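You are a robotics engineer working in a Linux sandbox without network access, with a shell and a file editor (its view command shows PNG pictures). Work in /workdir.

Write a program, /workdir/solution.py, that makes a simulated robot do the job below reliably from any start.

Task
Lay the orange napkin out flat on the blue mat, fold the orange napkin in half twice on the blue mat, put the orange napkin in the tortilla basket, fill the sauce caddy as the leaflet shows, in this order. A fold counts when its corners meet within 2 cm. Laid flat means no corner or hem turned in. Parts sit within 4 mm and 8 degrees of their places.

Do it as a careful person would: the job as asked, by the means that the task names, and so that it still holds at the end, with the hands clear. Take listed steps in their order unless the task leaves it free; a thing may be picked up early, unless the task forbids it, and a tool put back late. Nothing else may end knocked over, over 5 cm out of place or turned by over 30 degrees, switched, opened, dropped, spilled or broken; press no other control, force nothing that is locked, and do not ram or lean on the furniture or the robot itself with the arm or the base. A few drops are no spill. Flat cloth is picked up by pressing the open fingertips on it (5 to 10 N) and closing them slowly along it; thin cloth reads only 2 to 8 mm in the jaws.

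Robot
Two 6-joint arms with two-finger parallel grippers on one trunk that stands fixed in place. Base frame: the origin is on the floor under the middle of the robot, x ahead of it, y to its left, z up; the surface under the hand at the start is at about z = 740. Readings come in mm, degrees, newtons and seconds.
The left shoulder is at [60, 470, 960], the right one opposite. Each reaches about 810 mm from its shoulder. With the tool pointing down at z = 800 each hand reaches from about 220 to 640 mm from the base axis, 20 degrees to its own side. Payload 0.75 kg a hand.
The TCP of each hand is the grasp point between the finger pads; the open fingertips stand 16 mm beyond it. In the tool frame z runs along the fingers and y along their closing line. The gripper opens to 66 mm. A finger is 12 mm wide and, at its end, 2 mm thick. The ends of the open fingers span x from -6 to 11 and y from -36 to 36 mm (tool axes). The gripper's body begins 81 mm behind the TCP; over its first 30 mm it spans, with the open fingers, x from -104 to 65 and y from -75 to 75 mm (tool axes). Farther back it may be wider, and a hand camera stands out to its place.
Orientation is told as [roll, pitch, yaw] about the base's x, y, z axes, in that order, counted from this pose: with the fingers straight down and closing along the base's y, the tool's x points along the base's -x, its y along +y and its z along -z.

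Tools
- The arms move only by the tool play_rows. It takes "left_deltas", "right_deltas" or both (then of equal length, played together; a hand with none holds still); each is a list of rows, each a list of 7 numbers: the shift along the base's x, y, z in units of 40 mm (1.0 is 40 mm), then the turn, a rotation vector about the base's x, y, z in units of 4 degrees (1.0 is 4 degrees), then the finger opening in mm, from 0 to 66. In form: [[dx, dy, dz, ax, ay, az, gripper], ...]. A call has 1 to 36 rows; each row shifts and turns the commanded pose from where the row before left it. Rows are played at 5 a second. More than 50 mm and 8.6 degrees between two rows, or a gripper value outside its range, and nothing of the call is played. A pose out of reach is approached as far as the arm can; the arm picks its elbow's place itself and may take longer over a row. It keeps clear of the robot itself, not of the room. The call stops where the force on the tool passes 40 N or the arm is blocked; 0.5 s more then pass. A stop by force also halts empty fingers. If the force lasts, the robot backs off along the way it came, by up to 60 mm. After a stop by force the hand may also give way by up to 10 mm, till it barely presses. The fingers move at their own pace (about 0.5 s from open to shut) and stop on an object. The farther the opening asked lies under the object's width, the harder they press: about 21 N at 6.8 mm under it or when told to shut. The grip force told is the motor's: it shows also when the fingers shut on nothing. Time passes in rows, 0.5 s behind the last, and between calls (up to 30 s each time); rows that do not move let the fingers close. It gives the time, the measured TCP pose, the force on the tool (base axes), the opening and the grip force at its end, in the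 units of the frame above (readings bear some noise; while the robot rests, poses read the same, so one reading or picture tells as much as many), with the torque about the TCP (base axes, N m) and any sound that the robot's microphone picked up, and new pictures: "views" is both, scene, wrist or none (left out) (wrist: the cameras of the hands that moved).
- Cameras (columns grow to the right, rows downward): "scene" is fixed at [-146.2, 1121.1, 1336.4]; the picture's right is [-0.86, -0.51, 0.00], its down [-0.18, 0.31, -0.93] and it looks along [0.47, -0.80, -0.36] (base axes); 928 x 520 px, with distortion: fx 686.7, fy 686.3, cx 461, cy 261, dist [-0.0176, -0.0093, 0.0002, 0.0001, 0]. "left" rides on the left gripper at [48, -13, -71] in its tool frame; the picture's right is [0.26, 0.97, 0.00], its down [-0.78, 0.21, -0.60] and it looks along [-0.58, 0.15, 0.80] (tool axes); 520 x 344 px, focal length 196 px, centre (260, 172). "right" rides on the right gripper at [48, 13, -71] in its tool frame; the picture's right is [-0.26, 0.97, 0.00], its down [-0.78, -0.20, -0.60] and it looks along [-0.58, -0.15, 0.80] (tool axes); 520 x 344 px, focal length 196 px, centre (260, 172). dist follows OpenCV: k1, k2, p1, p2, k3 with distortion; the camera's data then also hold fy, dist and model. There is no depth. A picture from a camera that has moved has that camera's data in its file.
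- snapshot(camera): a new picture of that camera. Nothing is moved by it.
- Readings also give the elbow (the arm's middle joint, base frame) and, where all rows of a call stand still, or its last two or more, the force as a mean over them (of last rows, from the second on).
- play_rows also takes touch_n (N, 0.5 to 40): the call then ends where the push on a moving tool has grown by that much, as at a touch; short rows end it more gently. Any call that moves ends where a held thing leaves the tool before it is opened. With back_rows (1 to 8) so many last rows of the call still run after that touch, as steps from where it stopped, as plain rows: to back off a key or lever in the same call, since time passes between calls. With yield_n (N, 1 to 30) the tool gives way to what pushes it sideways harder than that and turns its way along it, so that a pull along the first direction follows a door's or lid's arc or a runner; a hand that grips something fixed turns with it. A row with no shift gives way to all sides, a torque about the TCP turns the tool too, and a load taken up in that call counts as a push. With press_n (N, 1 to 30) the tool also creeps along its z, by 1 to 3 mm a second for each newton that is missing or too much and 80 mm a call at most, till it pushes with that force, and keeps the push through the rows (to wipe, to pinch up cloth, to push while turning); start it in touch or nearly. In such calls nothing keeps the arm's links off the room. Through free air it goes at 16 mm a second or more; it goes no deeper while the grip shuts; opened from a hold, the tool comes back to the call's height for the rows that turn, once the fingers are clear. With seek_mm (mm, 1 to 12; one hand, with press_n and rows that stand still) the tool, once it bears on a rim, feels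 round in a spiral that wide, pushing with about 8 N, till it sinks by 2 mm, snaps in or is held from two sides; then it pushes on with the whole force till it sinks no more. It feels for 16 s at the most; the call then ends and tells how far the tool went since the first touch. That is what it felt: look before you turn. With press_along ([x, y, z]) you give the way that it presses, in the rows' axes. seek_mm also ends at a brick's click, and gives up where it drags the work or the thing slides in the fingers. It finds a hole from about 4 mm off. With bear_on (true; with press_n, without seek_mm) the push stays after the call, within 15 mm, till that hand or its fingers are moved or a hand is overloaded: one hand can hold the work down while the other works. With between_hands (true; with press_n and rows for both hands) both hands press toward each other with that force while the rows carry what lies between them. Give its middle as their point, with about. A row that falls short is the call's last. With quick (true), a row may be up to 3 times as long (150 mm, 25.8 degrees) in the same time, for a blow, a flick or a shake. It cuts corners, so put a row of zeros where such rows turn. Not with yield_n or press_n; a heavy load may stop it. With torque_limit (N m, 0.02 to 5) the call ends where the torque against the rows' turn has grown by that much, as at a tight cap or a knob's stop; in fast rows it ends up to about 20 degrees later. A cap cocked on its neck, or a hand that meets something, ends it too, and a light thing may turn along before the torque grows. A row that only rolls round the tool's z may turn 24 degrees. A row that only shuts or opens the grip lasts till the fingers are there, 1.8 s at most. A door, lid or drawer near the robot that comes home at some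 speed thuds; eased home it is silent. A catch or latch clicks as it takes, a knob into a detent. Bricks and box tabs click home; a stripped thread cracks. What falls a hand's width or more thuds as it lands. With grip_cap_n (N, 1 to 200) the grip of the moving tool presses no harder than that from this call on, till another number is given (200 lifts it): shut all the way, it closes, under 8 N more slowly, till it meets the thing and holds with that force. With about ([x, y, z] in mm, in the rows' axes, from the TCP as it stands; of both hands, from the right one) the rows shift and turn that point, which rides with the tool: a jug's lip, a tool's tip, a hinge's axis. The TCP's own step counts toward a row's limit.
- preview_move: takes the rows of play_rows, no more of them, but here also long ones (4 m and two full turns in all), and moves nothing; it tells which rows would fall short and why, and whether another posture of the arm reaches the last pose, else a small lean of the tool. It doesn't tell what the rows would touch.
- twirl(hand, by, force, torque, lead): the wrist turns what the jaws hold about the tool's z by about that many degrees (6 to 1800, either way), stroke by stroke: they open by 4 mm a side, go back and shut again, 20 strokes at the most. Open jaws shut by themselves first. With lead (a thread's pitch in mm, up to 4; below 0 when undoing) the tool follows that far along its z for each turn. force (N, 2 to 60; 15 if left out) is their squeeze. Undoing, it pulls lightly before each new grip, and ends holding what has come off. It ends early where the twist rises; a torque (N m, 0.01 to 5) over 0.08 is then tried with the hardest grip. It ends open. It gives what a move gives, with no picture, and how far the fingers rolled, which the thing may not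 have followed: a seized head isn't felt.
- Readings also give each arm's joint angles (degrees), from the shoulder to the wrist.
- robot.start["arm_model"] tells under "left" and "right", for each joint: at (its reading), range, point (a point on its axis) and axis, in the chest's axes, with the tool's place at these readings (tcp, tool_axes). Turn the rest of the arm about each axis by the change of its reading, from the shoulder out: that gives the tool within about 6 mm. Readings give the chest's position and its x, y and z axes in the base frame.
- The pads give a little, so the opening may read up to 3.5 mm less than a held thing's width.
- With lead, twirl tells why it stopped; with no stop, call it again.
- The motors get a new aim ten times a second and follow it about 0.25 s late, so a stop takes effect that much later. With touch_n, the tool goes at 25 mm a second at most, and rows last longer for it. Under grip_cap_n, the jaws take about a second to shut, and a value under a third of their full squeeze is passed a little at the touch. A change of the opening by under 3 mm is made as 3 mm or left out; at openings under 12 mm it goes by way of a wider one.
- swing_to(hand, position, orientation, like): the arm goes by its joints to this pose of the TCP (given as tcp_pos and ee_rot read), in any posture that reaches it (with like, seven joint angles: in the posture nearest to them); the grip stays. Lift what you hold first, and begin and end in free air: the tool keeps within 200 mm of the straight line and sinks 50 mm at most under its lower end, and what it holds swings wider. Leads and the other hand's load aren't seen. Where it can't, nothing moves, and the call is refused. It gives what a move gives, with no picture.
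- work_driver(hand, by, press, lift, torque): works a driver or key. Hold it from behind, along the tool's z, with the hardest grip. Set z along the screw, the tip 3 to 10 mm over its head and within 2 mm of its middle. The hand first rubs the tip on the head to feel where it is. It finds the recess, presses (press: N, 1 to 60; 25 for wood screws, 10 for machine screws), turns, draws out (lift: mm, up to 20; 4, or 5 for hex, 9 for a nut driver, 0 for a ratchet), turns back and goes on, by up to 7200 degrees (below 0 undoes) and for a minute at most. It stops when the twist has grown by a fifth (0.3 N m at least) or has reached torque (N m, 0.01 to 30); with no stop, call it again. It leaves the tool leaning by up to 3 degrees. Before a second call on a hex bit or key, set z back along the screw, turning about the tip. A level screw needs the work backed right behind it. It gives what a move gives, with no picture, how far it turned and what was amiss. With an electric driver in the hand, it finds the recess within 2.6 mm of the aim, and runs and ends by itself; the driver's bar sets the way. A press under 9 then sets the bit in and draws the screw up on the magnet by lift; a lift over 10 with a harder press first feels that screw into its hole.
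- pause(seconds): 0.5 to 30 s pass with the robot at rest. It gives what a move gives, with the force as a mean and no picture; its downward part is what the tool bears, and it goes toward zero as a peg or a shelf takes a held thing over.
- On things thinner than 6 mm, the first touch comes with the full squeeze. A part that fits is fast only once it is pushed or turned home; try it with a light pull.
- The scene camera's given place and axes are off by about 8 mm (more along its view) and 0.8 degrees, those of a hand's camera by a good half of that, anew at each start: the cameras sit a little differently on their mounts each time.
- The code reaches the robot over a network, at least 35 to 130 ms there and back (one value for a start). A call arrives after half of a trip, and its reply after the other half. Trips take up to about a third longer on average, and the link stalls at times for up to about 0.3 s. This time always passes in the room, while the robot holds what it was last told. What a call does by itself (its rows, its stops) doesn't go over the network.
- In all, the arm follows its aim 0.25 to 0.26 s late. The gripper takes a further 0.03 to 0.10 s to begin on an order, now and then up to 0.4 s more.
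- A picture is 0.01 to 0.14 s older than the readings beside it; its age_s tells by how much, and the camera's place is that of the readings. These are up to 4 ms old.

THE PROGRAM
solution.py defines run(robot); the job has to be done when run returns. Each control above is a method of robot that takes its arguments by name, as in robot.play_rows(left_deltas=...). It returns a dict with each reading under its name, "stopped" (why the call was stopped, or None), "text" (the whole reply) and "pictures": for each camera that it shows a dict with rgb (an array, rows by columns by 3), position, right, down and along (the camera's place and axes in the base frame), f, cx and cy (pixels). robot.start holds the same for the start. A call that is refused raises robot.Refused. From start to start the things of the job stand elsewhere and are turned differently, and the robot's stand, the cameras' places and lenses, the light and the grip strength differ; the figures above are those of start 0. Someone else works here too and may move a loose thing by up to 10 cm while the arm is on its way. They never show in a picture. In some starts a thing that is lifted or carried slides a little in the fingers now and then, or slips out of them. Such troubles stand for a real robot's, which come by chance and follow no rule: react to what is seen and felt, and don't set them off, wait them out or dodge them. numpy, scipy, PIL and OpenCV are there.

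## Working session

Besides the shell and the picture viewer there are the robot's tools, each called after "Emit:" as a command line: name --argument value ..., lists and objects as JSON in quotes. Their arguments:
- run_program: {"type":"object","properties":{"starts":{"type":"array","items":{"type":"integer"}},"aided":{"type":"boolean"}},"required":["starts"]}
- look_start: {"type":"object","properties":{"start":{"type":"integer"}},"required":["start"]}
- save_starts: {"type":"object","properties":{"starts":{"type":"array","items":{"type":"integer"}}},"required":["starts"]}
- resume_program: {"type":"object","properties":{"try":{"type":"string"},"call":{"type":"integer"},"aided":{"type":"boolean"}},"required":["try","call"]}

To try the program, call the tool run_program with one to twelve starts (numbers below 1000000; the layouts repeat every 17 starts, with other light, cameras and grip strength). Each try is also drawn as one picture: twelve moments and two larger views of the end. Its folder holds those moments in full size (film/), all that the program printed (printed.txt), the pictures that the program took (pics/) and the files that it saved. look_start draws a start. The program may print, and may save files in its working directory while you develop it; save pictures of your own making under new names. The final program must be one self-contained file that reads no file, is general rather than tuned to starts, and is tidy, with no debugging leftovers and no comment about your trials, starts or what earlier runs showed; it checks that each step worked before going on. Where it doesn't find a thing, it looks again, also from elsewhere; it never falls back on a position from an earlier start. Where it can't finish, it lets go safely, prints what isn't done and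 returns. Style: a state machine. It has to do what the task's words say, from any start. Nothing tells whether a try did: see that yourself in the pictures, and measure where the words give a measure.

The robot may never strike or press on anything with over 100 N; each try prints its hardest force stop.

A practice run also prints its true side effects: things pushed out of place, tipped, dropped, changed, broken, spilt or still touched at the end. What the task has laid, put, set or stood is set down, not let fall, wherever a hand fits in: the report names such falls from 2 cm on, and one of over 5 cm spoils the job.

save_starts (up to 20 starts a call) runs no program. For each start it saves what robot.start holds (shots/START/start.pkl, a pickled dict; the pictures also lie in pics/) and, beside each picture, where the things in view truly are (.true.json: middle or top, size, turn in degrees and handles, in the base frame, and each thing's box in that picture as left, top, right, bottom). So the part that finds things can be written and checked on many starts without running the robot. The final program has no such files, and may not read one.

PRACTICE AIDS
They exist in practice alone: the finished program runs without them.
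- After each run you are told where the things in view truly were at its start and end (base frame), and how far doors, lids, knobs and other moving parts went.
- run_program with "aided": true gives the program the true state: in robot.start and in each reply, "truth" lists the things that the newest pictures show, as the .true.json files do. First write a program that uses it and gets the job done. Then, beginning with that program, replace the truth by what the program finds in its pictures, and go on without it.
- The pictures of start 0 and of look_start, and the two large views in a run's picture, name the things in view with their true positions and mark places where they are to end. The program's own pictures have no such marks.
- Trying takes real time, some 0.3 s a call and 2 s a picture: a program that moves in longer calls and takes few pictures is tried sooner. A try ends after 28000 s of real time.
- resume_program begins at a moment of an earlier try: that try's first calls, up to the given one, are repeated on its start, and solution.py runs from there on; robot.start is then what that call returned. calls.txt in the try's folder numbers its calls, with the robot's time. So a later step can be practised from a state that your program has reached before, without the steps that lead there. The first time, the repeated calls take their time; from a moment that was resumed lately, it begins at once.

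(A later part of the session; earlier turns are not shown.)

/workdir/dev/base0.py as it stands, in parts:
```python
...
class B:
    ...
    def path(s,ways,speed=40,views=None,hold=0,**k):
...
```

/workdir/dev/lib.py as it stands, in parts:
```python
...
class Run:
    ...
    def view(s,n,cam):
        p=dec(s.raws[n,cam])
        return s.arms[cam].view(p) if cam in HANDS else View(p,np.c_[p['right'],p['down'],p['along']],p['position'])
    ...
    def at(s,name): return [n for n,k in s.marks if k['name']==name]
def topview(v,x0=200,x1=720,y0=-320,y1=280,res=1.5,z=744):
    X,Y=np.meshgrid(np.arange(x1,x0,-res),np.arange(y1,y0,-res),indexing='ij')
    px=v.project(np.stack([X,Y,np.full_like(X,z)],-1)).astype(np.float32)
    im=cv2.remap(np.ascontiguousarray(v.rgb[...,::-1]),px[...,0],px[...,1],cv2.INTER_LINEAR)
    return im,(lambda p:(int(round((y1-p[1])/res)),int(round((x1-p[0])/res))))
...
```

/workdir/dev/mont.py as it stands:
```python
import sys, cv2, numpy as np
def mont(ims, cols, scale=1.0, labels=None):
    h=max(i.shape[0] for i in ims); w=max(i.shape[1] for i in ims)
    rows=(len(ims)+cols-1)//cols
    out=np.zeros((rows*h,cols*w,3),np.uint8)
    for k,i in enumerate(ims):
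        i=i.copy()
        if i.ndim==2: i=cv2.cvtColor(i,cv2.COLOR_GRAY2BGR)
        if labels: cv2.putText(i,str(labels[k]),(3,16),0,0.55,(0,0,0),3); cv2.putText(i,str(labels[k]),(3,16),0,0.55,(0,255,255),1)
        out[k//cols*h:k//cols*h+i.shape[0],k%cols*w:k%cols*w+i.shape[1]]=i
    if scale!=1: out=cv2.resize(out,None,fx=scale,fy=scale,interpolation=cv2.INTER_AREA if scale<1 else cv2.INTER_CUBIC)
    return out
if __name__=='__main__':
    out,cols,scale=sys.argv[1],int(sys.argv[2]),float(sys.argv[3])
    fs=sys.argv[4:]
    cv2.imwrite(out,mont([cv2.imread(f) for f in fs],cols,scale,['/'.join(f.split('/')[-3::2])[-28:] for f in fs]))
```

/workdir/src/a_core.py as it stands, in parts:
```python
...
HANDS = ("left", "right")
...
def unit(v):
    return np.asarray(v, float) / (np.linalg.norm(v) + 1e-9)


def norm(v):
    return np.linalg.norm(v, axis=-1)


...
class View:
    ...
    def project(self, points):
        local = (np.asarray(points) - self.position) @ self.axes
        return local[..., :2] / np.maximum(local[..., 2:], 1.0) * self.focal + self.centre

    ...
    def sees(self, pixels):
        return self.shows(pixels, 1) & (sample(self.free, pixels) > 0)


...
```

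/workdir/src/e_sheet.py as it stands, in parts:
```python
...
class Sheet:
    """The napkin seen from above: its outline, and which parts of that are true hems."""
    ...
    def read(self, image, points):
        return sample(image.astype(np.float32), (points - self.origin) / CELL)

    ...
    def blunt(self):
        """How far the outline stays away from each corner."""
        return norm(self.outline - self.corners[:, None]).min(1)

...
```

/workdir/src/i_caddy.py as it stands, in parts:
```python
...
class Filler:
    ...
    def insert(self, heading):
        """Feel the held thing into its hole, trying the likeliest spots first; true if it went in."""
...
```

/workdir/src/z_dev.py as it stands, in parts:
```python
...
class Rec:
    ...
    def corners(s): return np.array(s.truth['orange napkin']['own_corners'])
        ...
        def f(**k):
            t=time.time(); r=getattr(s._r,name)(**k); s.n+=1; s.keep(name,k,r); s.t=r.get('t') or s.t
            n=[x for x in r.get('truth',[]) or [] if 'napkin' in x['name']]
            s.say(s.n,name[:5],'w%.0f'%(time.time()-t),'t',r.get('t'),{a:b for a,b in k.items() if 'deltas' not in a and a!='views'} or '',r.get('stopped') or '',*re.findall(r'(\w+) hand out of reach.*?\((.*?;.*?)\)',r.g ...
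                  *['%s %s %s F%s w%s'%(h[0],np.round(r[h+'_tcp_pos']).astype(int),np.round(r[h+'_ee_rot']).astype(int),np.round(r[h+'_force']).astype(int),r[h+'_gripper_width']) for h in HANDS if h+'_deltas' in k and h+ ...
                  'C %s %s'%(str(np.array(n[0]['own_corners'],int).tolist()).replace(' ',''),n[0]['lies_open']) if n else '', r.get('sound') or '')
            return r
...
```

```bash
cd /workdir && cat src/e_sheet.py; cat dev/lib.py | head -60; cat dev/tops.py
```

```text
# ---------------------------------------------------------------- the napkin as it lies

SIZE = 300.0              # of the napkin
CELL = 2.0                # size of a cell of the top view
PITCH = 40.0              # of the pale stripes
MARGINS = (23.5, 34.0)    # from a hem to the middle of the first pale stripe
TABLE_HUE = np.array([0.82, 1.0, 0.77])


class Sheet:
    """The napkin seen from above: its outline, and which parts of that are true hems."""

    def __init__(self, views, mat, centre, half=300.0, z=MAT_Z + 1.5):
        steps = np.arange(-half, half + 1, CELL)
        self.origin = np.asarray(centre[:2]) - half
        grid = np.stack(np.meshgrid(steps + centre[0], steps + centre[1], [z]), -1)[:, :, 0]
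        warmth, pale, glow, straw, weight = [], [], [], [], []
        for view in views:
            pixels = view.project(grid)
            red, green, blue = (sample(part, pixels) + 3 for part in unclipped(view))
            sharpness = norm(view.project(grid + [1, 0, 0]) - pixels) * norm(
                view.project(grid + [0, 1, 0]) - pixels)
            weight.append(view.sees(pixels) * (red + green + blue > 110) * sharpness ** 2)
            warmth.append(np.minimum((red - blue) / (red + blue) + 0.12,
                                     (red - green) / (red + green) + 0.035))
            pale.append(np.minimum(green / red, 1))
            glow.append(red)
            straw.append((green - blue > 0.54 * (red - blue)) & (green > 1.15 * blue) & (red > green)
                         & (sample(view.rgb[..., 0], pixels) < 248) & (weight[-1] > 0))
        weight = np.array(weight)
        self.known = weight.sum(0) > 0
        self.pale, glow = (weight * [pale, glow]).sum(1) / (weight.sum(0) + 1e-12)
        warmth = np.where(weight > 0, warmth, 1).min(0)
        on_mat = mat_distance(grid[..., :2], mat) < -15
        straw = cv2.medianBlur(np.uint8(np.any(straw, 0) & ~on_mat), 3)
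        basket = cv2.dilate(cv2.erode(straw, np.ones((7, 7))), np.ones((19, 19))) & straw
        self.mask = self.largest_piece(self.known & (warmth > 0) & (basket == 0), glow, on_mat)
        self.area = self.mask.sum() * CELL ** 2
        if self.area > 0:
            self.middle = self.place(np.argwhere(self.mask)[:, ::-1].mean(0))
            self.trace()

    def place(self, cells):
        return self.origin + CELL * np.asarray(cells)

    def read(self, image, points):
        return sample(image.astype(np.float32), (points - self.origin) / CELL)

    def largest_piece(self, cloth, glow, on_mat):
        """The piece with the most orange in it, with its holes filled."""
        orange = cloth & (self.pale > 0.3) & (self.pale < 0.68)
        # Off the mat, pale stripes are told by lying near the orange and being about as bright.
        cloth &= orange | on_mat | maximum_filter(orange, 15) & (glow > 0.58 * maximum_filter(glow * orange, 15))
        cloth = cv2.morphologyEx(cloth.astype(np.uint8), cv2.MORPH_OPEN, np.ones((3, 3)))
        count, labels = cv2.connectedComponents(cloth)
        orange = np.bincount(labels[orange | on_mat], minlength=count)
        orange[0] = 0
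        mask = np.zeros_like(cloth)
        if orange.max() * CELL ** 2 > 2500:
            piece = (labels == orange.argmax()).astype(np.uint8)
            cv2.drawContours(mask, cv2.findContours(piece, cv2.RETR_EXTERNAL, 1)[0], -1, 1, -1)
        return mask

    def trace(self):
        """The outline at even steps, anticlockwise; its bends, hems and tips."""
        fine = cv2.resize(cv2.GaussianBlur(self.mask * 255, (0, 0), 0.8), None, fx=2, fy=2)
        contour = max(cv2.findContours((fine > 127).astype(np.uint8), cv2.RETR_EXTERNAL, 1)[0], key=len)
        points = self.place((contour[::-1, 0] - 0.5) / 2)
        points = gaussian_filter1d(points, 1.5, axis=0, mode="wrap")
        way = np.r_[0, np.cumsum(norm(np.diff(points, axis=0)))]
        even = np.arange(0, way[-1], CELL)
        self.outline = np.column_stack([np.interp(even, way, part) for part in points.T])
        ahead = np.roll(self.outline, -12, 0) - self.outline
        behind = self.outline - np.roll(self.outline, 12, 0)
        self.bend = wrap(bearing(ahead.T) - bearing(behind.T))
        self.hem = self.find_hems()
        peaks = (self.bend == maximum_filter1d(self.bend, 21, mode="wrap")) & (self.bend > 28)
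        self.tips = np.flatnonzero(peaks)

    def find_hems(self):
        """A hem has a stripe running beside it at the right distance; a crease mostly has not."""
        tangent = np.roll(self.outline, -7, 0) - np.roll(self.outline, 7, 0)
        tangent /= norm(tangent)[:, None] + 1e-9
        inward = across(tangent.T).T
        depths = np.arange(7, 52, 2.0)
        points = (self.outline[:, None, None] + depths[:, None, None] * inward[:, None, None]
                  + np.linspace(-14, 14, 8)[:, None] * tangent[:, None, None])
        profile = np.percentile(self.read(self.pale, points), 30, axis=2)
        inside = self.read(self.mask, points).mean((1, 2)) > 0.8
        dark, light = np.percentile(self.pale[self.mask > 0], [20, 92])
        stripe = np.max([profile[:, np.abs(off) <= 2].max(1) - np.maximum(
            profile[:, (off <= -10) & (off > -26)].mean(1), profile[:, off >= 10].mean(1))
            for off in depths - np.array(MARGINS)[:, None]], 0)
        hem = inside & (stripe > 0.45 * (light - dark))
        return median_filter(hem.astype(np.uint8), 11, mode="wrap") > 0

    def hem_between(self, first, second):
        """The length of true hem on a nearly straight stretch of outline between two tips."""
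        count, length = len(self.outline), 0.0
        for a, b in ((first, second), (second, first)):
            stretch = np.arange(a, a + (b - a) % count) % count
            if len(stretch) * CELL < 1.15 * norm(self.outline[a] - self.outline[b]):
                length = max(length, self.hem[stretch].sum() * CELL)
        return length

    def cornerness(self, tip):
        """How much a tip of the outline looks like one of the napkin's own corners."""
        low, high = sorted(self.hem[(tip + way * np.arange(8, 26)) % len(self.hem)].mean()
                           for way in (-1, 1))
        square = abs(self.bend[tip] - 88) < 30
        return (0.6 * low + 0.4 * high) * square + 0.3 * min(self.bend[tip] / 90, 1.2)

    def inside(self, tip, depth):
        """The point that lies so far inside a tip of the outline, and the way in."""
        point = self.outline[tip]
        cells = self.place(np.argwhere(self.mask)[:, ::-1])
        inward = unit(cells[norm(cells - point) < 45].mean(0) - point)
        return point + depth * inward, inward

    def corners(self):
        """Where the straight sides meet: near left, near right, far right, far left."""
        axes = turn2(wrap(cv2.minAreaRect(np.float32(self.outline))[2], 90))
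        corners = []
        for signs in np.array([[-1, 1], [-1, -1], [1, -1], [1, 1]]):
            points = self.outline @ axes * signs
            corner = points[points.sum(1).argmax()].copy()
            for axis in (0, 1, 0, 1):
                back = corner[1 - axis] - points[:, 1 - axis]
                side = points[(back > 14) & (back < 60) & (points[:, axis] > corner[axis] - 45), axis]
                corner[axis] = np.median(side) if len(side) else corner[axis]
            corners.append(axes @ (corner * signs))
        return np.array(corners)

    def axes(self):
        """The ways along its sides: away from the robot, and to the right."""
        away = unit([-1, -1, 1, 1] @ self.corners + across([-1, 1, 1, -1] @ self.corners))
        return np.array([away, -across(away)])

    def sides(self):
        """Lengths of the near, right, far and left side."""
        return norm(np.roll(self.corners, -1, 0) - self.corners)

    def blunt(self):
        """How far the outline stays away from each corner."""
        return norm(self.outline - self.corners[:, None]).min(1)

    def along_sides(self):
        """For each side, the numbers of eighteen points of the outline that are spread along it."""
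        ends = np.linspace(self.corners, np.roll(self.corners, -1, 0), 22, axis=1)[:, 2:-2]
        return norm(self.outline - ends[..., None, :]).argmin(-1)

    def hemmed(self):
        """For each half of each side, the share that is true hem."""
        return self.hem[self.along_sides()].reshape(8, -1).mean(1)

    def edge_near(self, point, inward):
        """Where the line that runs inward through this point meets the cloth."""
        depths, asides = np.arange(-19.75, 20, 0.5), np.linspace(-6, 6, 5)
        cloth = self.read(self.mask, point + depths[:, None, None] * inward + asides[:, None] * across(inward))
        return point + (20 - 40 * cloth.mean()) * inward

    def margins(self):
        """Of a spread napkin: how far the first stripes lie from the near, far, left and right hem."""
        (away, rightward), edges = self.axes, self.outline[self.along_sides()]
        inward = np.array([away, -rightward, -away, rightward])[:, None]
        narrow, wide = (self.read(self.pale, edges + margin * inward).mean(1) for margin in MARGINS)
        near, right, far, left = narrow - wide
        return dict(zip(("near", "far", "left", "right"),
                        MARGINS[::1 if near > far else -1] + MARGINS[::1 if left > right else -1]))

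    def is_flat(self, slack):
        """Whether it is a full square with true hems and sharp corners, give or take so many mm."""
        return (self.area > 0.91 * SIZE ** 2 and np.abs(self.sides() - SIZE + 6).max() < 11 + slack
                and self.blunt().max() < 6.5 + slack and np.sort(self.hemmed())[int(slack >= 3)] > 0.5)


class CloseUp:
    """Cloth at a given height, as one hand sees it from near by."""

    STEPS = np.arange(-PITCH / 2, PITCH / 2, 0.5)

    def __init__(self, view, z):
        self.view, self.z = view, z

    def scan(self, point, way, run):
        """Warmth, paleness and visibility on short lines along `way`, side by side over the stretch `run`."""
        points = point + self.STEPS[:, None, None] * way + np.linspace(*run, 16)
        pixels = self.view.project(np.insert(points, 2, self.z, axis=-1))
        red, green, blue = (sample(self.view.rgb[..., c].astype(np.float32), pixels) + 3 for c in range(3))
        return (red - blue) / (red + blue), green / red, self.view.sees(pixels)

    def edge_near(self, point, inward, half=8.0):
        """Where the line that runs inward through this point meets the cloth; the point if that is not seen."""
        warmth, _, seen = self.scan(point, inward, np.outer([-half, half], across(inward)))
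        if not seen.any() or np.ptp(warmth[seen]) < 0.35:
            return point
        cloth = (seen & (warmth > np.percentile(warmth[seen], 3) + 0.2)).sum(1) > 0.5 * seen.sum(1)
        return point + self.STEPS[np.convolve(cloth, np.ones(6))[5:].argmax()] * inward

    def stripe_near(self, point, way, run):
        """How far along `way` the nearest pale stripe lies, judged over the stretch `run`."""
        warmth, pale, seen = self.scan(point, way, run)
        seen &= warmth > -0.08
        if seen.sum() < 200:
            return 0.0
        dark, light = np.percentile(pale[seen], [30, 90])
        paleness = (np.clip(pale - dark, 0, light - dark) * seen).sum(1) / (seen.sum(1) + 1)
        return self.STEPS[gaussian_filter1d(paleness, 6, mode="wrap").argmax()]

    def bare_strip(self, point, inward, margin, half=22.0):
        """How much of the lower layers the top one leaves bare near a point of the edge, by its first stripe."""
        edge = self.edge_near(point, inward, half)
        return 14 + self.stripe_near(edge + (margin + 14) * inward, inward, np.outer([-half, half], across(inward)))


def table_colour(view):
    """The colour of the green table in this picture, or a usual one."""
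    table = is_table(smooth(view.rgb)) & (view.free > 0) & (view.rgb.max(2) < 250)
    return np.median(view.rgb[table], 0) if table.sum() > 2000 else 160 * TABLE_HUE


def balanced(view):
    """The picture with the camera's colour cast taken out, judged by the table."""
    colour = table_colour(view)
    return np.float32(view.rgb * TABLE_HUE * colour[1] / colour)


def unclipped(view):
    """Red, green and blue of the balanced picture, with the red put back into overexposed orange."""
    red, green, blue = np.moveaxis(balanced(view), -1, 0)
    clipped = (view.rgb[..., 0] > 240) & (view.rgb[..., 2] < 140)
    return np.maximum(red, clipped * np.minimum(green / 0.58, 1.36 * table_colour(view)[1])), green, blue
import glob, pickle, json, sys, os
for _f in sorted(glob.glob('/workdir/src/[a-y]_*.py')): exec(compile(open(_f).read(),_f,'exec'))
sys.path.insert(0,'/workdir/dev')
from mont import mont
np.set_printoptions(precision=1,suppress=True,linewidth=200)
def start_of(s): return pickle.load(open(f'/workdir/shots/{s}/start.pkl','rb'))
def truth(s):
    T={}
    for c in ['scene','left','right']:
        for t in json.load(open(f'/workdir/shots/{s%17}/pics/000_{c}.true.json'))['things']:
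            T[t['name']+('T' if 'top' in t else '')]=t
    return T
def read_log(d):
    f=open(glob.glob(f'/workdir/runs/{d}')[0]+'/log.pkl','rb'); L=[]
    while True:
        try: L.append(pickle.load(f))
        except Exception: return L
def dec(p): return dict(p,rgb=np.ascontiguousarray(cv2.imdecode(np.frombuffer(p['rgb'],np.uint8),1)[...,::-1]))
class Run:
    "replays a log: views[(call,cam)], marks"
    def __init__(s,d):
        s.dir=glob.glob(f'/workdir/runs/{d}')[0]; s.L=read_log(d); s.num=int(s.dir.split('start')[1].split('_')[0]); s.marks=[(n,k) for n,name,k,r in s.L if name=='mark']
        cal=[k for n,k in s.marks if '_arms' in k]
        st=s.L[0][3]
        if 'arm_model' not in st: st=start_of(s.num%17)
        s.arms={h:Arm(h,st) for h in HANDS}
        if cal:
            for h in HANDS: s.arms[h].errors=cal[-1]['_arms'][h]
            s.mat=cal[-1]['mat']
        s.raws={}; s.corners={}; s.replies={}; s.poses={}; c=None
        for n,name,k,r in s.L:
            if name=='mark': continue
            s.replies[n]=r
            if 'left_tcp_pos' in r:
                for a in s.arms.values(): a.note(r)
            s.poses[n]={h:a.pose() for h,a in s.arms.items()}
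            for t in r.get('truth') or []:
                if 'napkin' in t['name']: c=np.array(t['own_corners'])
            s.corners[n]=c
            for cam,p in r['pictures'].items(): s.raws[n,cam]=s.arms[cam].raw(p) if cam in HANDS else p
    def view(s,n,cam):
        p=dec(s.raws[n,cam])
        return s.arms[cam].view(p) if cam in HANDS else View(p,np.c_[p['right'],p['down'],p['along']],p['position'])
    def bgr(s,n,cam): return np.ascontiguousarray(dec(s.raws[n,cam])['rgb'][...,::-1])
    def at(s,name): return [n for n,k in s.marks if k['name']==name]
def topview(v,x0=200,x1=720,y0=-320,y1=280,res=1.5,z=744):
    X,Y=np.meshgrid(np.arange(x1,x0,-res),np.arange(y1,y0,-res),indexing='ij')
    px=v.project(np.stack([X,Y,np.full_like(X,z)],-1)).astype(np.float32)
    im=cv2.remap(np.ascontiguousarray(v.rgb[...,::-1]),px[...,0],px[...,1],cv2.INTER_LINEAR)
    return im,(lambda p:(int(round((y1-p[1])/res)),int(round((x1-p[0])/res))))
def draw_sheet(sh,views,corners=None,res=1.4,half=250,extra=None):
    c=sh.origin+ (sh.mask.shape[0]-1)*CELL/2
    acc=0;W=0
    X,Y=np.meshgrid(c[0]+np.arange(half,-half,-res),c[1]+np.arange(half,-half,-res),indexing="ij"); G=np.stack([X,Y,X*0+743.5],-1)
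    for v in views:
        px=v.project(G); w=v.sees(px)*(norm(v.project(G+[1,0,0])-px)*norm(v.project(G+[0,1,0])-px))**4; px=px.astype(np.float32)
        acc=acc+w[...,None]*cv2.remap(np.ascontiguousarray(v.rgb[...,::-1]),px[...,0],px[...,1],cv2.INTER_LINEAR); W=W+w
    im=(acc/(W[...,None]+1e-15)).astype(np.uint8); f=lambda p:(int(round((c[1]+half-p[1])/res)),int(round((c[0]+half-p[0])/res)))
    if sh.area:
        for p,h in zip(sh.outline,sh.hem): cv2.circle(im,f(p),1 if h else 0,(0,255,0) if h else (0,0,0),-1)
"top views at look marks: tops.py PREFIX 48#97 48#108 ... [half=170] [res=1.1] [cols=4]"
exec(open('/workdir/dev/lib.py').read())
o=dict(half=170,res=1.15,cols=4); o.update({a.split('=')[0]:float(a.split('=')[1]) for a in sys.argv[2:] if '=' in a}); R={}; I=[]
for a in sys.argv[2:]:
    if '=' in a: continue
    s,ns=a.split('#'); r=R.setdefault(s,None) or Run(f'{sys.argv[1]}_start{s}'); R[s]=r
    for n in ns.split(','):
        n=min(m for m in r.at('look')+r.at('inbasket') if m>=int(n)); V=[r.view(*x) for x in r.raws if n-1<=x[0]<=n and x[1] in HANDS]; c=r.corners[n]
        sh=Sheet(V,r.mat,c.mean(0)); sh=Sheet(V,r.mat,sh.middle if sh.area else c.mean(0),half=260); im=draw_sheet(sh,V,None,res=o['res'],half=o['half']); m=sh.origin+260
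        for i,p in enumerate(c):
            q=(int((m[1]+o['half']-p[1])/o['res']),int((m[0]+o['half']-p[0])/o['res'])); cv2.circle(im,q,3,[(0,0,255),(255,0,0),(0,255,255),(255,0,255)][i],-1); cv2.putText(im,'%d'%(p[2]-742),(q[0]+4,q[1]+(-5,12)[i%2]),0,0.33,(255,255,255),1)
        cv2.putText(im,f'{s}#{n}',(2,12),0,0.45,(255,255,255),1); I.append(im)
k=int(o['cols']); I+=[I[0]*0]*(-len(I)%k); cv2.imwrite('/workdir/tmp/a.png',np.vstack([np.hstack(I[i:i+k]) for i in range(0,len(I),k)]))
```

```bash
cd /workdir && for s in 69 70 73 75 76 77; do echo "-- $s"; grep -h '== look' runs/043_start$s/dev.txt | awk '{split($4,a,"="); if (a[2]>88) print}' | sed 's/== look st=spread //; s/hem=[^ ]* //; s/P\[.*//' | cut -c1-200; done
```

```text
-- 69
area=96.3 sides=[291.8,296.0,289.8,295.6] blunt=[3.6,0.7,9.8,0.9] C[[567,124,752],[282,134,752],[271,-159,743],[556,-153,747]] 
area=96.9 sides=[299.0,298.8,290.8,296.9] blunt=[2.6,10.3,2.9,2.6] C[[263,131,743],[558,128,743],[560,-161,744],[275,-155,743]] 
area=97.9 sides=[298.1,301.3,294.5,296.3] blunt=[2.7,10.7,1.7,4.7] C[[277,141,743],[569,122,757],[562,-165,747],[272,-147,743]] 
area=95.8 sides=[296.9,300.2,288.4,296.4] blunt=[3.6,11.1,4.4,1.6] C[[269,123,743],[563,126,751],[575,-157,743],[288,-166,743]] 
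area=96.4 sides=[298.0,293.8,290.6,297.0] blunt=[3.2,10.3,8.1,0.5] C[[566,-156,755],[563,126,743],[268,108,747],[301,-176,748]] 
area=97.2 sides=[298.2,299.5,295.3,291.5] blunt=[4.5,11.5,3.0,3.6] C[[561,-165,754],[567,126,743],[287,142,751],[279,-142,748]] 
area=97.4 sides=[298.1,298.5,294.5,292.5] blunt=[2.4,10.3,1.3,2.6] C[[558,-163,751],[573,126,743],[281,147,746],[275,-141,748]] 
area=97.1 sides=[296.7,298.1,295.6,291.2] blunt=[3.0,10.1,2.0,3.2] C[[561,-162,752],[567,129,743],[286,144,747],[279,-142,749]] 
-- 70
area=92.6 sides=[286.6,293.0,285.1,285.5] blunt=[8.9,2.2,4.5,3.1] C[[284,-170,743],[284,105,743],[567,123,754],[566,-158,754]] 
area=96.5 sides=[297.2,292.3,289.1,296.9] blunt=[2.6,2.1,0.6,11.5] C[[568,-158,754],[567,115,752],[286,142,743],[286,-153,743]] 
area=97.5 sides=[295.0,292.5,294.8,294.8] blunt=[6.9,2.4,7.2,7.4] C[[285,-167,743],[285,116,743],[566,126,753],[563,-159,754]] 
area=93.6 sides=[289.6,299.7,286.9,283.4] blunt=[4.5,6.4,10.1,9.7] C[[290,-140,762],[565,-145,750],[569,119,746],[302,146,743]] 
area=98.6 sides=[298.4,299.2,297.0,297.6] blunt=[5.6,7.8,3.4,10.7] C[[562,-167,743],[276,-150,743],[289,142,743],[567,113,750]] 
area=97.6 sides=[295.0,299.0,297.1,294.9] blunt=[5.1,3.7,9.8,9.4] C[[290,-173,754],[569,-163,752],[563,119,754],[285,117,743]] 
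-- 73
area=96.8 sides=[295.6,295.0,290.8,299.4] blunt=[3.0,6.6,2.0,4.4] C[[574,-161,752],[565,124,743],[270,119,750],[292,-174,745]] 
area=98.5 sides=[293.7,295.4,299.0,297.9] blunt=[2.5,0.7,8.6,2.9] C[[285,-185,746],[270,110,749],[564,130,743],[562,-161,757]] 
area=96.8 sides=[290.0,290.0,298.8,298.1] blunt=[1.5,3.3,8.9,2.8] C[[291,-180,753],[268,106,749],[563,131,743],[561,-161,757]] 
area=97.0 sides=[295.4,296.3,298.1,297.3] blunt=[2.0,0.7,6.8,1.4] C[[282,-189,747],[270,105,749],[564,124,746],[565,-166,755]] 
area=88.7 sides=[289.3,283.1,267.3,277.4] blunt=[21.6,7.3,9.7,4.6] C[[295,-179,743],[558,-149,749],[562,113,745],[312,94,759]] 
area=94.1 sides=[272.7,294.7,290.2,297.8] blunt=[3.1,14.2,5.9,15.8] C[[560,-161,754],[304,-114,751],[295,147,743],[580,108,745]] 
area=95.7 sides=[294.5,294.1,289.7,295.3] blunt=[5.1,13.6,5.1,19.4] C[[303,103,743],[332,-167,753],[604,-161,743],[576,100,758]] 
-- 75
area=89.2 sides=[287.2,294.5,275.2,283.1] blunt=[8.7,4.3,4.4,1.9] C[[351,102,743],[623,90,749],[615,-190,752],[323,-175,743]] 
area=95.9 sides=[287.1,291.1,295.1,291.9] blunt=[5.4,2.8,4.2,4.1] C[[616,109,759],[336,109,762],[325,-180,747],[599,-178,755]] 
area=91.1 sides=[287.3,262.8,297.3,289.0] blunt=[5.4,3.8,6.1,4.9] C[[615,107,758],[336,101,763],[347,-188,748],[588,-181,754]] 
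area=92.2 sides=[286.9,297.1,284.6,295.2] blunt=[7.9,2.2,12.3,8.4] C[[617,96,759],[338,101,763],[331,-190,748],[600,-164,751]] 
area=97.8 sides=[297.4,296.4,295.2,297.5] blunt=[3.0,7.7,8.1,3.0] C[[308,93,743],[604,114,744],[623,-173,752],[336,-198,743]] 
area=96.1 sides=[294.7,294.5,293.4,287.9] blunt=[3.1,3.7,9.9,1.7] C[[616,107,754],[337,118,744],[326,-177,749],[598,-178,751]] 
area=96.8 sides=[298.7,293.4,290.2,292.7] blunt=[1.9,5.0,0.9,5.3] C[[327,134,741],[605,108,754],[606,-178,743],[313,-163,743]] 
area=94.2 sides=[294.6,296.0,288.7,283.1] blunt=[5.0,1.4,11.3,2.5] C[[616,102,752],[343,115,743],[321,-177,750],[595,-178,752]] 
area=92.7 sides=[298.2,292.8,274.8,294.9] blunt=[2.6,5.7,5.2,4.3] C[[344,133,742],[625,92,756],[612,-172,744],[320,-165,743]] 
-- 76
area=91.6 sides=[297.7,299.6,259.9,290.7] blunt=[5.5,4.1,9.2,3.7] C[[607,-154,743],[317,-210,743],[282,82,743],[574,71,743]] 
area=91.1 sides=[292.5,294.0,262.4,291.5] blunt=[6.5,5.8,9.7,1.5] C[[607,-154,743],[324,-208,743],[283,81,744],[571,72,743]] 
area=94.8 sides=[295.2,296.4,282.9,291.8] blunt=[10.8,1.5,8.7,3.5] C[[284,-156,746],[563,-156,756],[573,126,760],[307,131,757]] 
area=98.5 sides=[296.9,299.0,295.0,297.3] blunt=[6.4,2.4,2.3,3.6] C[[573,125,744],[570,-165,743],[275,-163,743],[279,129,743]] 
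-- 77
area=94.0 sides=[294.9,294.2,281.7,294.6] blunt=[1.4,4.6,3.9,3.8] C[[576,120,743],[589,-150,743],[302,-182,743],[278,115,743]] 
area=98.4 sides=[296.4,299.3,297.3,296.4] blunt=[2.8,3.9,4.4,2.8] C[[276,139,743],[275,-153,744],[568,-157,743],[572,134,744]] 
area=98.8 sides=[296.9,301.0,296.8,296.0] blunt=[2.3,3.9,8.1,9.5] C[[289,141,743],[289,-155,743],[571,-157,754],[564,131,751]] 
area=97.0 sides=[290.0,298.9,296.9,289.3] blunt=[0.9,3.0,8.0,9.8] C[[293,137,744],[288,-151,743],[571,-157,754],[564,131,751]] 
area=99.1 sides=[296.9,300.1,298.4,299.8] blunt=[3.5,3.6,2.0,6.9] C[[288,140,743],[279,-153,743],[572,-162,750],[574,130,754]] 
```

```bash
cd /workdir && cat > dev/corn.py <<'E'
"close views of blunt corners: corn.py PREFIX starts [least]"
exec(open('/workdir/dev/lib.py').read())
I=[]; least=float([a for a in sys.argv if '.' in a and a[0].isdigit()][0])
for s in [a for a in sys.argv[2:] if a.isdigit()]:
    r=Run(f'{sys.argv[1]}_start{s}'); seen=[]
    for n,k in r.marks:
        if k['name']!='look' or k['area']<90 or k['st']!='spread': continue
        V=[r.view(*x) for x in r.raws if n-1<=x[0]<=n and x[1] in HANDS]; sh=Sheet(V,r.mat,r.mat); C=r.corners[n]
        for i in range(4):
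            if sh.blunt()[i]<least: continue
            c=sh.corners[i]; t=C[norm(C[:,:2]-c).argmin()]
            v=max(V,key=lambda v:v.sees(v.project(at(c,744))[None])[0]*norm(v.project(at(c,744))-v.project(at(c+1,744))))
            m=c+unit(sh.middle-c)*18; im,f=topview(v,m[0]-40,m[0]+40,m[1]-40,m[1]+40,0.5); im=im[:160,:160].copy()
            cv2.circle(im,f(c),2,(255,255,255),-1); cv2.circle(im,f(t),2,(0,0,0),-1); cv2.putText(im,f'{s}#{n} {"NL NR FR FL".split()[i]} b{sh.blunt()[i]:.0f} z{t[2]-742:.0f}',(1,11),0,0.36,(255,255,255),1); I.append(im)
I=I[:48]; k=8; I+=[I[0]*0]*(-len(I)%k); cv2.imwrite('/workdir/tmp/a.png',np.vstack([np.hstack(I[i:i+k]) for i in range(0,len(I),k)])); print(len(I))
E
python3 dev/corn.py 043 69 70 71 72 73 75 76 77 7.0
```

```text
48
```

View /workdir/tmp/a.png

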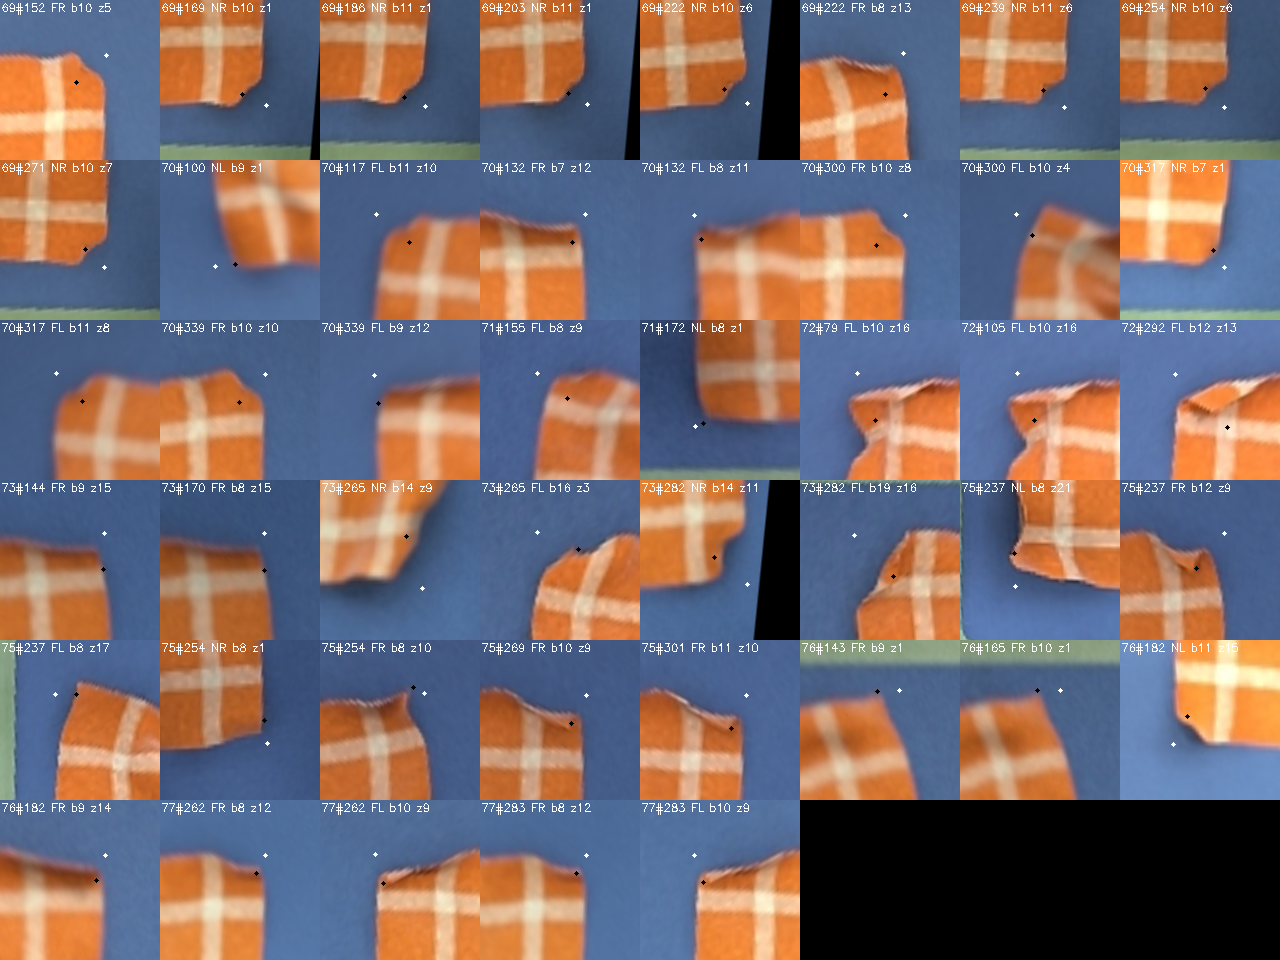

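```bash
cd /workdir && cat > dev/t68.py <<'E'
import sys; sys.path.insert(0,'dev')
from lib import *
R=[]
for s in range(69,81):
    r=Run(f'{sys.argv[1]}_start{s}'); P={}; hem=0
    for m,k in r.marks:
        if k['name']=='two': hem=k['hem']; P={}; psi=k['psi']
        if k['name']=='pinch' and k['k']=='E' and k['_ok']: P[k['s']]=k
        if k['name'] in('slip','untaken'): P={}
        if k['name']=='look':
            if len(P)==2 and k['area']>90 and hem>255:
                C=r.corners[m]
                for h,i,sg in(('l',3,1),('r',2,-1)):
                    t=C[(C[:,0]+sg*C[:,1]).argmax()]; p=P[h]; c0=r.corners[[n for n,kk in r.marks if kk is p][0]-6]
                    R.append(p['par']+[p['roll'],p['w'][2],k['blunt'][i],t[2]-742,c0[norm(c0[:,:2]-p['_point']).argmin()][2]-742])
            P={}
R=np.array(R,float); print(len(R))
for i,n in [(0,'depth'),(5,'roll'),(2,'sink'),(3,'halt'),(4,'tilt'),(6,'width'),(9,'zbefore')]:
    v=np.round(R[:,i]/12)*12 if n=='tilt' else np.round(R[:,i]*2)/2 if n=='width' else np.minimum(R[:,i]//5,2) if n=='zbefore' else R[:,i]
    print(n,{float(np.round(u,1)):'n%d bl%.1f(%d) z%.1f'%((v==u).sum(),R[v==u,7].mean(),(R[v==u,7]>6.5).sum(),R[v==u,8].mean()) for u in np.unique(v)})
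R=[]
for s in range(69,81):
    r=Run(f'{sys.argv[1]}_start{s}')
    for m,k in r.marks:
        if k['name']=='pinch' and k['k']=='E' and k['n']==0: R.append(k['par']+[k['roll'],k['_ok']])
R=np.array(R,float)
for i,n in [(0,'depth'),(5,'roll'),(2,'sink'),(3,'halt'),(4,'tilt')]:
    v=R[:,i] if n!='tilt' else np.round(R[:,i]/12)*12
    print(n,{float(np.round(u,1)):'%d/%d'%(R[v==u,6].sum(),(v==u).sum()) for u in np.unique(v)})
E
python3 dev/t68.py 043; grep -n -A22 'state to=fold_twice' runs/043_start71/dev.txt | cut -c1-220 | head -50
```

```text
76
depth {9.0: 'n23 bl5.0(7) z7.2', 13.0: 'n27 bl5.3(9) z7.0', 17.0: 'n26 bl5.6(9) z7.7'}
roll {2.0: 'n34 bl5.9(15) z8.1', 5.0: 'n20 bl5.6(6) z7.0', 7.0: 'n22 bl4.2(4) z6.3'}
sink {0.0: 'n33 bl5.6(12) z6.3', 4.0: 'n43 bl5.1(13) z8.0'}
halt {0.0: 'n37 bl5.0(11) z7.4', 1.0: 'n39 bl5.6(14) z7.2'}
tilt {0.0: 'n23 bl6.1(9) z7.1', 12.0: 'n9 bl4.5(3) z6.9', 24.0: 'n40 bl5.1(12) z7.1', 36.0: 'n3 bl5.7(1) z11.7', 48.0: 'n1 bl1.6(0) z9.0'}
width {0.5: 'n4 bl3.2(0) z2.0', 1.0: 'n2 bl4.5(0) z3.0', 1.5: 'n43 bl5.0(14) z7.5', 2.0: 'n26 bl5.9(10) z7.8', 9.0: 'n1 bl11.9(1) z13.0'}
zbefore {-1.0: 'n2 bl3.5(0) z6.5', 0.0: 'n45 bl5.9(19) z8.1', 1.0: 'n11 bl3.9(2) z6.2', 2.0: 'n18 bl4.7(4) z6.1'}
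depth {9.0: '38/47', 13.0: '51/56', 17.0: '54/61'}
roll {2.0: '52/52', 5.0: '44/52', 7.0: '47/60'}
sink {0.0: '72/84', 4.0: '71/80'}
halt {0.0: '67/80', 1.0: '76/84'}
tilt {-12.0: '1/1', 0.0: '44/51', 12.0: '18/21', 24.0: '66/77', 36.0: '13/13', 48.0: '1/1'}
359:== state to=fold_twice n=238 t=425.2 
360-239 play_ w4 t 428.9   l [309 -30 777] [  0 -28  -1] F[1 0 1] w43.2 r [443 -34 777] [ 1  2 -3] F[0 2 2] w42.5 C [[320,111,747],[318,116,746],[316,-177,747],[322,-176,747]] 0.5 
361-240 snaps w1 t None {'camera': 'left'}  C [[320,111,747],[318,116,746],[316,-177,747],[322,-176,747]] 0.5 
362-== aim s=-1 off=1.0 deep=1.5 z=746.0 
363-241 snaps w1 t None {'camera': 'right'}  C [[320,111,747],[318,116,746],[316,-177,747],[322,-176,747]] 0.5 
364-== aim s=179 off=-1.0 deep=0.0 z=746.0 
365-242 play_ w4 t 430.2   l [313 -28 765] [  0 -28  -1] F[-2  5  2] w43.2 r [452 -38 765] [ 1  2 -4] F[-5 -3  4] w42.5 C [[320,112,747],[318,116,746],[316,-177,746],[324,-175,747]] 0.51 
366-   miss {'r': [4.7, -2.3, 3.4]}
367-243 play_ w8 t 431.8 {'press_n': 5.0, 'press_along': [0, 0, -1]}  l [314 -29 761] [ -1 -29   0] F[-4  9  9] w43.6 r [453 -36 761] [ 1  2 -4] F[-3 -1  3] w42.5 C [[322,111,747],[319,116,747],[319,-177,747],[336,-173,7
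368-244 snaps w1 t None {'camera': 'left'}  C [[322,111,747],[319,116,747],[319,-177,747],[336,-173,748]] 0.51 
369-== aim s=-1 off=0.0 deep=4.0 z=741.7 
370-== landed s=l miss=[-3.1,2.4] 
371-245 snaps w1 t None {'camera': 'right'}  C [[322,111,747],[319,116,747],[319,-177,747],[336,-173,748]] 0.51 
372-== aim s=179 off=-3.0 deep=0.0 z=746.4 
373-== landed s=r miss=[-5.4,4.5] 
374-246 play_ w5 t 433.2   l [313 -34 778] [ -1 -28   0] F[ 0  1 -2] w43.2 r [442 -32 779] [ 1  2 -4] F[ 6  8 -2] w42.5 C [[322,111,747],[319,115,747],[319,-177,747],[335,-174,748]] 0.51 
375-   miss {'r': [-1.1, -1.0, 6.3]}
376-247 play_ w2 t 434.4   l [315 -30 763] [  0 -28  -1] F[ 0 -1  1] w43.2 r [443 -31 760] [ 1  2 -4] F[-6 -6  2] w42.5 C [[322,111,747],[319,115,747],[319,-177,747],[335,-174,748]] 0.51 
377-248 play_ w7 t 435.9 {'press_n': 5.0, 'press_along': [0, 0, -1]}  l [315 -30 762] [  0 -29  -1] F[-3  5 11] w42.8 r [445 -29 759] [ 1  2 -3] F[-3 -5  9] w42.8 C [[322,111,747],[319,115,747],[319,-177,747],[335,-174,7
378-249 snaps w1 t None {'camera': 'left'}  C [[322,111,747],[319,115,747],[319,-177,747],[335,-174,748]] 0.51 
379-== aim s=-1 off=0.5 deep=0.5 z=742.3 
380-== landed s=l miss=[-1.4,1.6] 
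381-250 snaps w1 t None {'camera': 'right'}  C [[322,111,747],[319,115,747],[319,-177,747],[335,-174,748]] 0.51 
```

```bash
cd /workdir && cat dev/hp.py | head -20; grep -A60 'state to=fold_twice' runs/043_start71/dev.txt | tail -38 | grep -v 'snaps' | sed 's/.press_n.*1\]}//' | cut -c1-230
```

```text
"hand pictures: hp.py PREFIX 54#191l 54#196l ... [crop=x0,y0,x1,y1] [z=scale] [cols=3]"
exec(open('/workdir/dev/lib.py').read())
o=dict(crop=(130,60,430,300),z=1.3,cols=3); o.update({a.split('=')[0]:eval(a.split('=')[1]) for a in sys.argv[2:] if '=' in a}); R={}; I=[]
for a in sys.argv[2:]:
    if '=' in a: continue
    s,ns=a.split('#'); r=R.get(s) or Run(f'{sys.argv[1]}_start{s}'); R[s]=r
    for n in ns.split(','):
        cam={'l':'left','r':'right','s':'scene'}[n[-1]]; im=r.bgr(int(n[:-1]),cam)
        if cam=='right': im=im[:,::-1]
        x0,y0,x1,y1=o['crop']; im=im[y0:y1,x0:x1]
        if cam=='right': im=im[:,::-1]
        im=cv2.resize(im,None,fx=o['z'],fy=o['z'],interpolation=cv2.INTER_CUBIC); cv2.putText(im,f'{s}#{n}',(2,12),0,0.45,(0,0,0),3); cv2.putText(im,f'{s}#{n}',(2,12),0,0.45,(255,255,255),1); I.append(im)
k=o['cols']; I+=[I[0]*0]*(-len(I)%k); cv2.imwrite('/workdir/tmp/a.png',np.vstack([np.hstack(I[i:i+k]) for i in range(0,len(I),k)]))
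== aim s=179 off=0.5 deep=0.0 z=744.4 
== landed s=r miss=[2.3,-3.3] 
251 play_ w4 t 437.0   r [445 -31 773] [ 1  2 -3] F[ 7  9 -2] w42.5 C [[322,111,747],[319,115,747],[319,-177,747],[335,-173,748]] 0.51 
252 play_ w3 t 438.0   r [445 -35 762] [ 1  2 -4] F[-6 -6  2] w42.5 C [[322,111,747],[319,115,747],[319,-177,747],[335,-173,748]] 0.51 
253 play_ w6 t 439.5 {  r [447 -32 759] [ 1  2 -4] F[-7 -7 10] w42.8 C [[322,111,747],[319,115,747],[319,-177,747],[335,-173,748]] 0.51 
== aim s=179 off=-1.0 deep=0.0 z=744.4 
== landed s=r miss=[-2.4,-1.0] 
255 play_ w4 t 440.8   r [449 -30 777] [ 2  2 -4] F[-1 -2 -1] w42.5 C [[322,111,747],[319,115,747],[319,-177,747],[335,-173,747]] 0.51 
   miss {'r': [2.4, 1.7, 4.6]}
256 play_ w4 t 442.0   r [448 -31 762] [ 1  2 -3] F[0 0 1] w42.5 C [[322,111,747],[319,115,747],[319,-177,747],[335,-173,747]] 0.51 
257 play_ w15 t 445.6 {  l [315 -30 761] [  0 -29  -1] F[-2  4  8] w5.0 r [449 -28 759] [ 2  2 -3] F[1 0 9] w5.0 C [[326,102,747],[321,109,748],[324,-165,746],[345,-156,747]] 0.46 
258 play_ w4 t 446.7 {  l [315 -30 761] [  0 -29  -1] F[-3  4  8] w1.4 r [449 -28 759] [ 2  2 -3] F[ 0 -1  8] w4.7 C [[325,100,747],[320,106,748],[324,-163,745],[345,-155,747]] 0.46 
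259 play_ w5 t 447.9 {  l [315 -30 761] [  0 -29  -1] F[-1 -1  6] w1.4 r [448 -29 759] [ 1  2 -3] F[-2 -3  5] w1.8 C [[325,100,747],[320,106,748],[328,-162,745],[349,-154,747]] 0.44 
== tuck  
262 play_ w4 t 449.1   l [315 -29 780] [  0 -29  -1] F[ 2 -6 -2] w1.4 r [447 -30 775] [ 1  2 -3] F[ 2  2 -2] w1.8 C [[323,99,747],[320,105,748],[327,-160,746],[346,-152,747]] 0.45 
   miss {'l': [-0.7, 1.0, 5.4]}
== pinch s=l k=N n=0 op=43 roll=0 F=7.0 w=(5.0,1.4,1.4) rl=0.1 par=[0.0,0.0,0.0,0.0,27.0] 
== pinch s=r k=N n=0 op=43 roll=0 F=7.0 w=(5.0,1.8,1.8) rl=0.4 par=[0.0,0.0,0.0,0.0,1.0] 
263 play_ w4 t 450.3   l [315 -29 792] [  0 -29  -1] F[ 2 -4 -3] w1.4 r [446 -30 791] [ 1  3 -3] F[ 2  3 -2] w1.8 C [[322,95,747],[318,101,748],[326,-155,746],[344,-148,747]] 0.43 
== mid2 bare=100.0 w=1.4 inset=8.8 
265 play_ w6 t 451.7   l [320 -32 769] [  0 -29   0] F[-1  5  2] w1.4 r [447 -30 764] [ 1  2 -3] F[-4 -3  1] w1.8 C [[321,94,747],[318,99,748],[326,-155,746],[344,-148,747]] 0.43 
266 play_ w11 t 454.1 {  l [321 -34 761] [ -1 -29   0] F[-2  7  8] w30.2 r [449 -28 760] [ 1  2 -3] F[ 0 -1  4] w30.2 C [[319,94,747],[318,99,748],[326,-155,746],[344,-148,747]] 0.43 
267 play_ w4 t 455.4   l [320 -32 804] [  0 -29   0] F[ 1 -1 -3] w29.9 r [449 -28 806] [ 1  2 -2] F[ 0  0 -3] w30.6 C [[319,94,747],[318,99,748],[326,-155,746],[344,-148,747]] 0.43 
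== state to=check_halved n=267 t=455.4 
   !! gap arms 11 room 113
268 play_ w4 t 459.6   r [ 350 -144 1053] [ 3 -7 97] F[3 4 2] w65.5 C [[319,94,747],[318,99,748],[326,-155,746],[344,-148,747]] 0.43 
269 play_ w4 t 464.0   l [ 349  149 1048] [  0  -4 -99] F[ 0  0 -2] w65.9 C [[319,94,747],[318,99,748],[326,-155,746],[344,-148,747]] 0.43 
== look st=check_halved area=43.6 sides=[261.4,157.2,253.5,148.7] blunt=[5.9,5.3,5.6,2.5] hem=[0.2,0.1,0.8,1.0,0.9,1.0,0.9,0.0] C[[319,94,747],[318,99,748],[326,-155,746],[344,-148,747]] P[5,19,243,248,249,254] D254 o0.43
== state to=spread n=271 t=464.0 
272 play_ w2 t 465.6   l [ 352  154 1049] [  1  -4 -99] F[ 4 -4  2] w65.9 r [ 350 -145 1052] [ 2 -6 98] F[3 2 2] w65.5 C [[319,94,747],[318,99,748],[326,-155,746],[344,-148,747]] 0.43 
```

```bash
cd /workdir && for s in 70 71 72 76 77; do awk '/state to=fold_twice/{f=1} /state to=check/{f=0} f&&/snaps.*left/{printf "%s ",$1} f&&/== tuck/{printf "T "} f&&/mid2/{print $0}' runs/043_start$s/dev.txt; done
```

```text
172 176 187 T 191 == mid2 bare=100.0 w=1.5 inset=8.5 
240 244 249 260 T 264 == mid2 bare=100.0 w=1.4 inset=8.8 
159 163 168 171 T 175 == mid2 bare=100.0 w=1.9 inset=7.2 
344 348 357 T 361 == mid2 bare=100.0 w=4.2 inset=7.2 
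234 238 243 249 258 T 262 == mid2 bare=0.0 w=2.2 inset=10.5 
153 157 162 173 T 177 == mid2 bare=50.0 w=1.5 inset=9.8 
360 364 369 374 T 378 == mid2 bare=100.0 w=2.1 inset=7.8 
```

```bash
cd /workdir && python3 dev/hp.py 043 70#176l,187l,191l 71#249l,260l,264l 72#168l,171l,175l 72#348l,357l,361l 76#249l,258l,262l 77#162l,173l,177l 77#369l,374l,378l 'crop=(170,100,400,250)' z=0.93 cols=6 && python3 - <<'E'
import cv2
im=cv2.imread('/workdir/tmp/a.png'); print(im.shape)
E
python3 dev/hp.py 043 70#176l,187l,191l 71#249l,260l,264l 72#168l,171l,175l 76#249l,258l,262l 77#162l,173l,177l 'crop=(170,120,400,240)' z=1.8 cols=3
```

```text
(560, 1284, 3)
```

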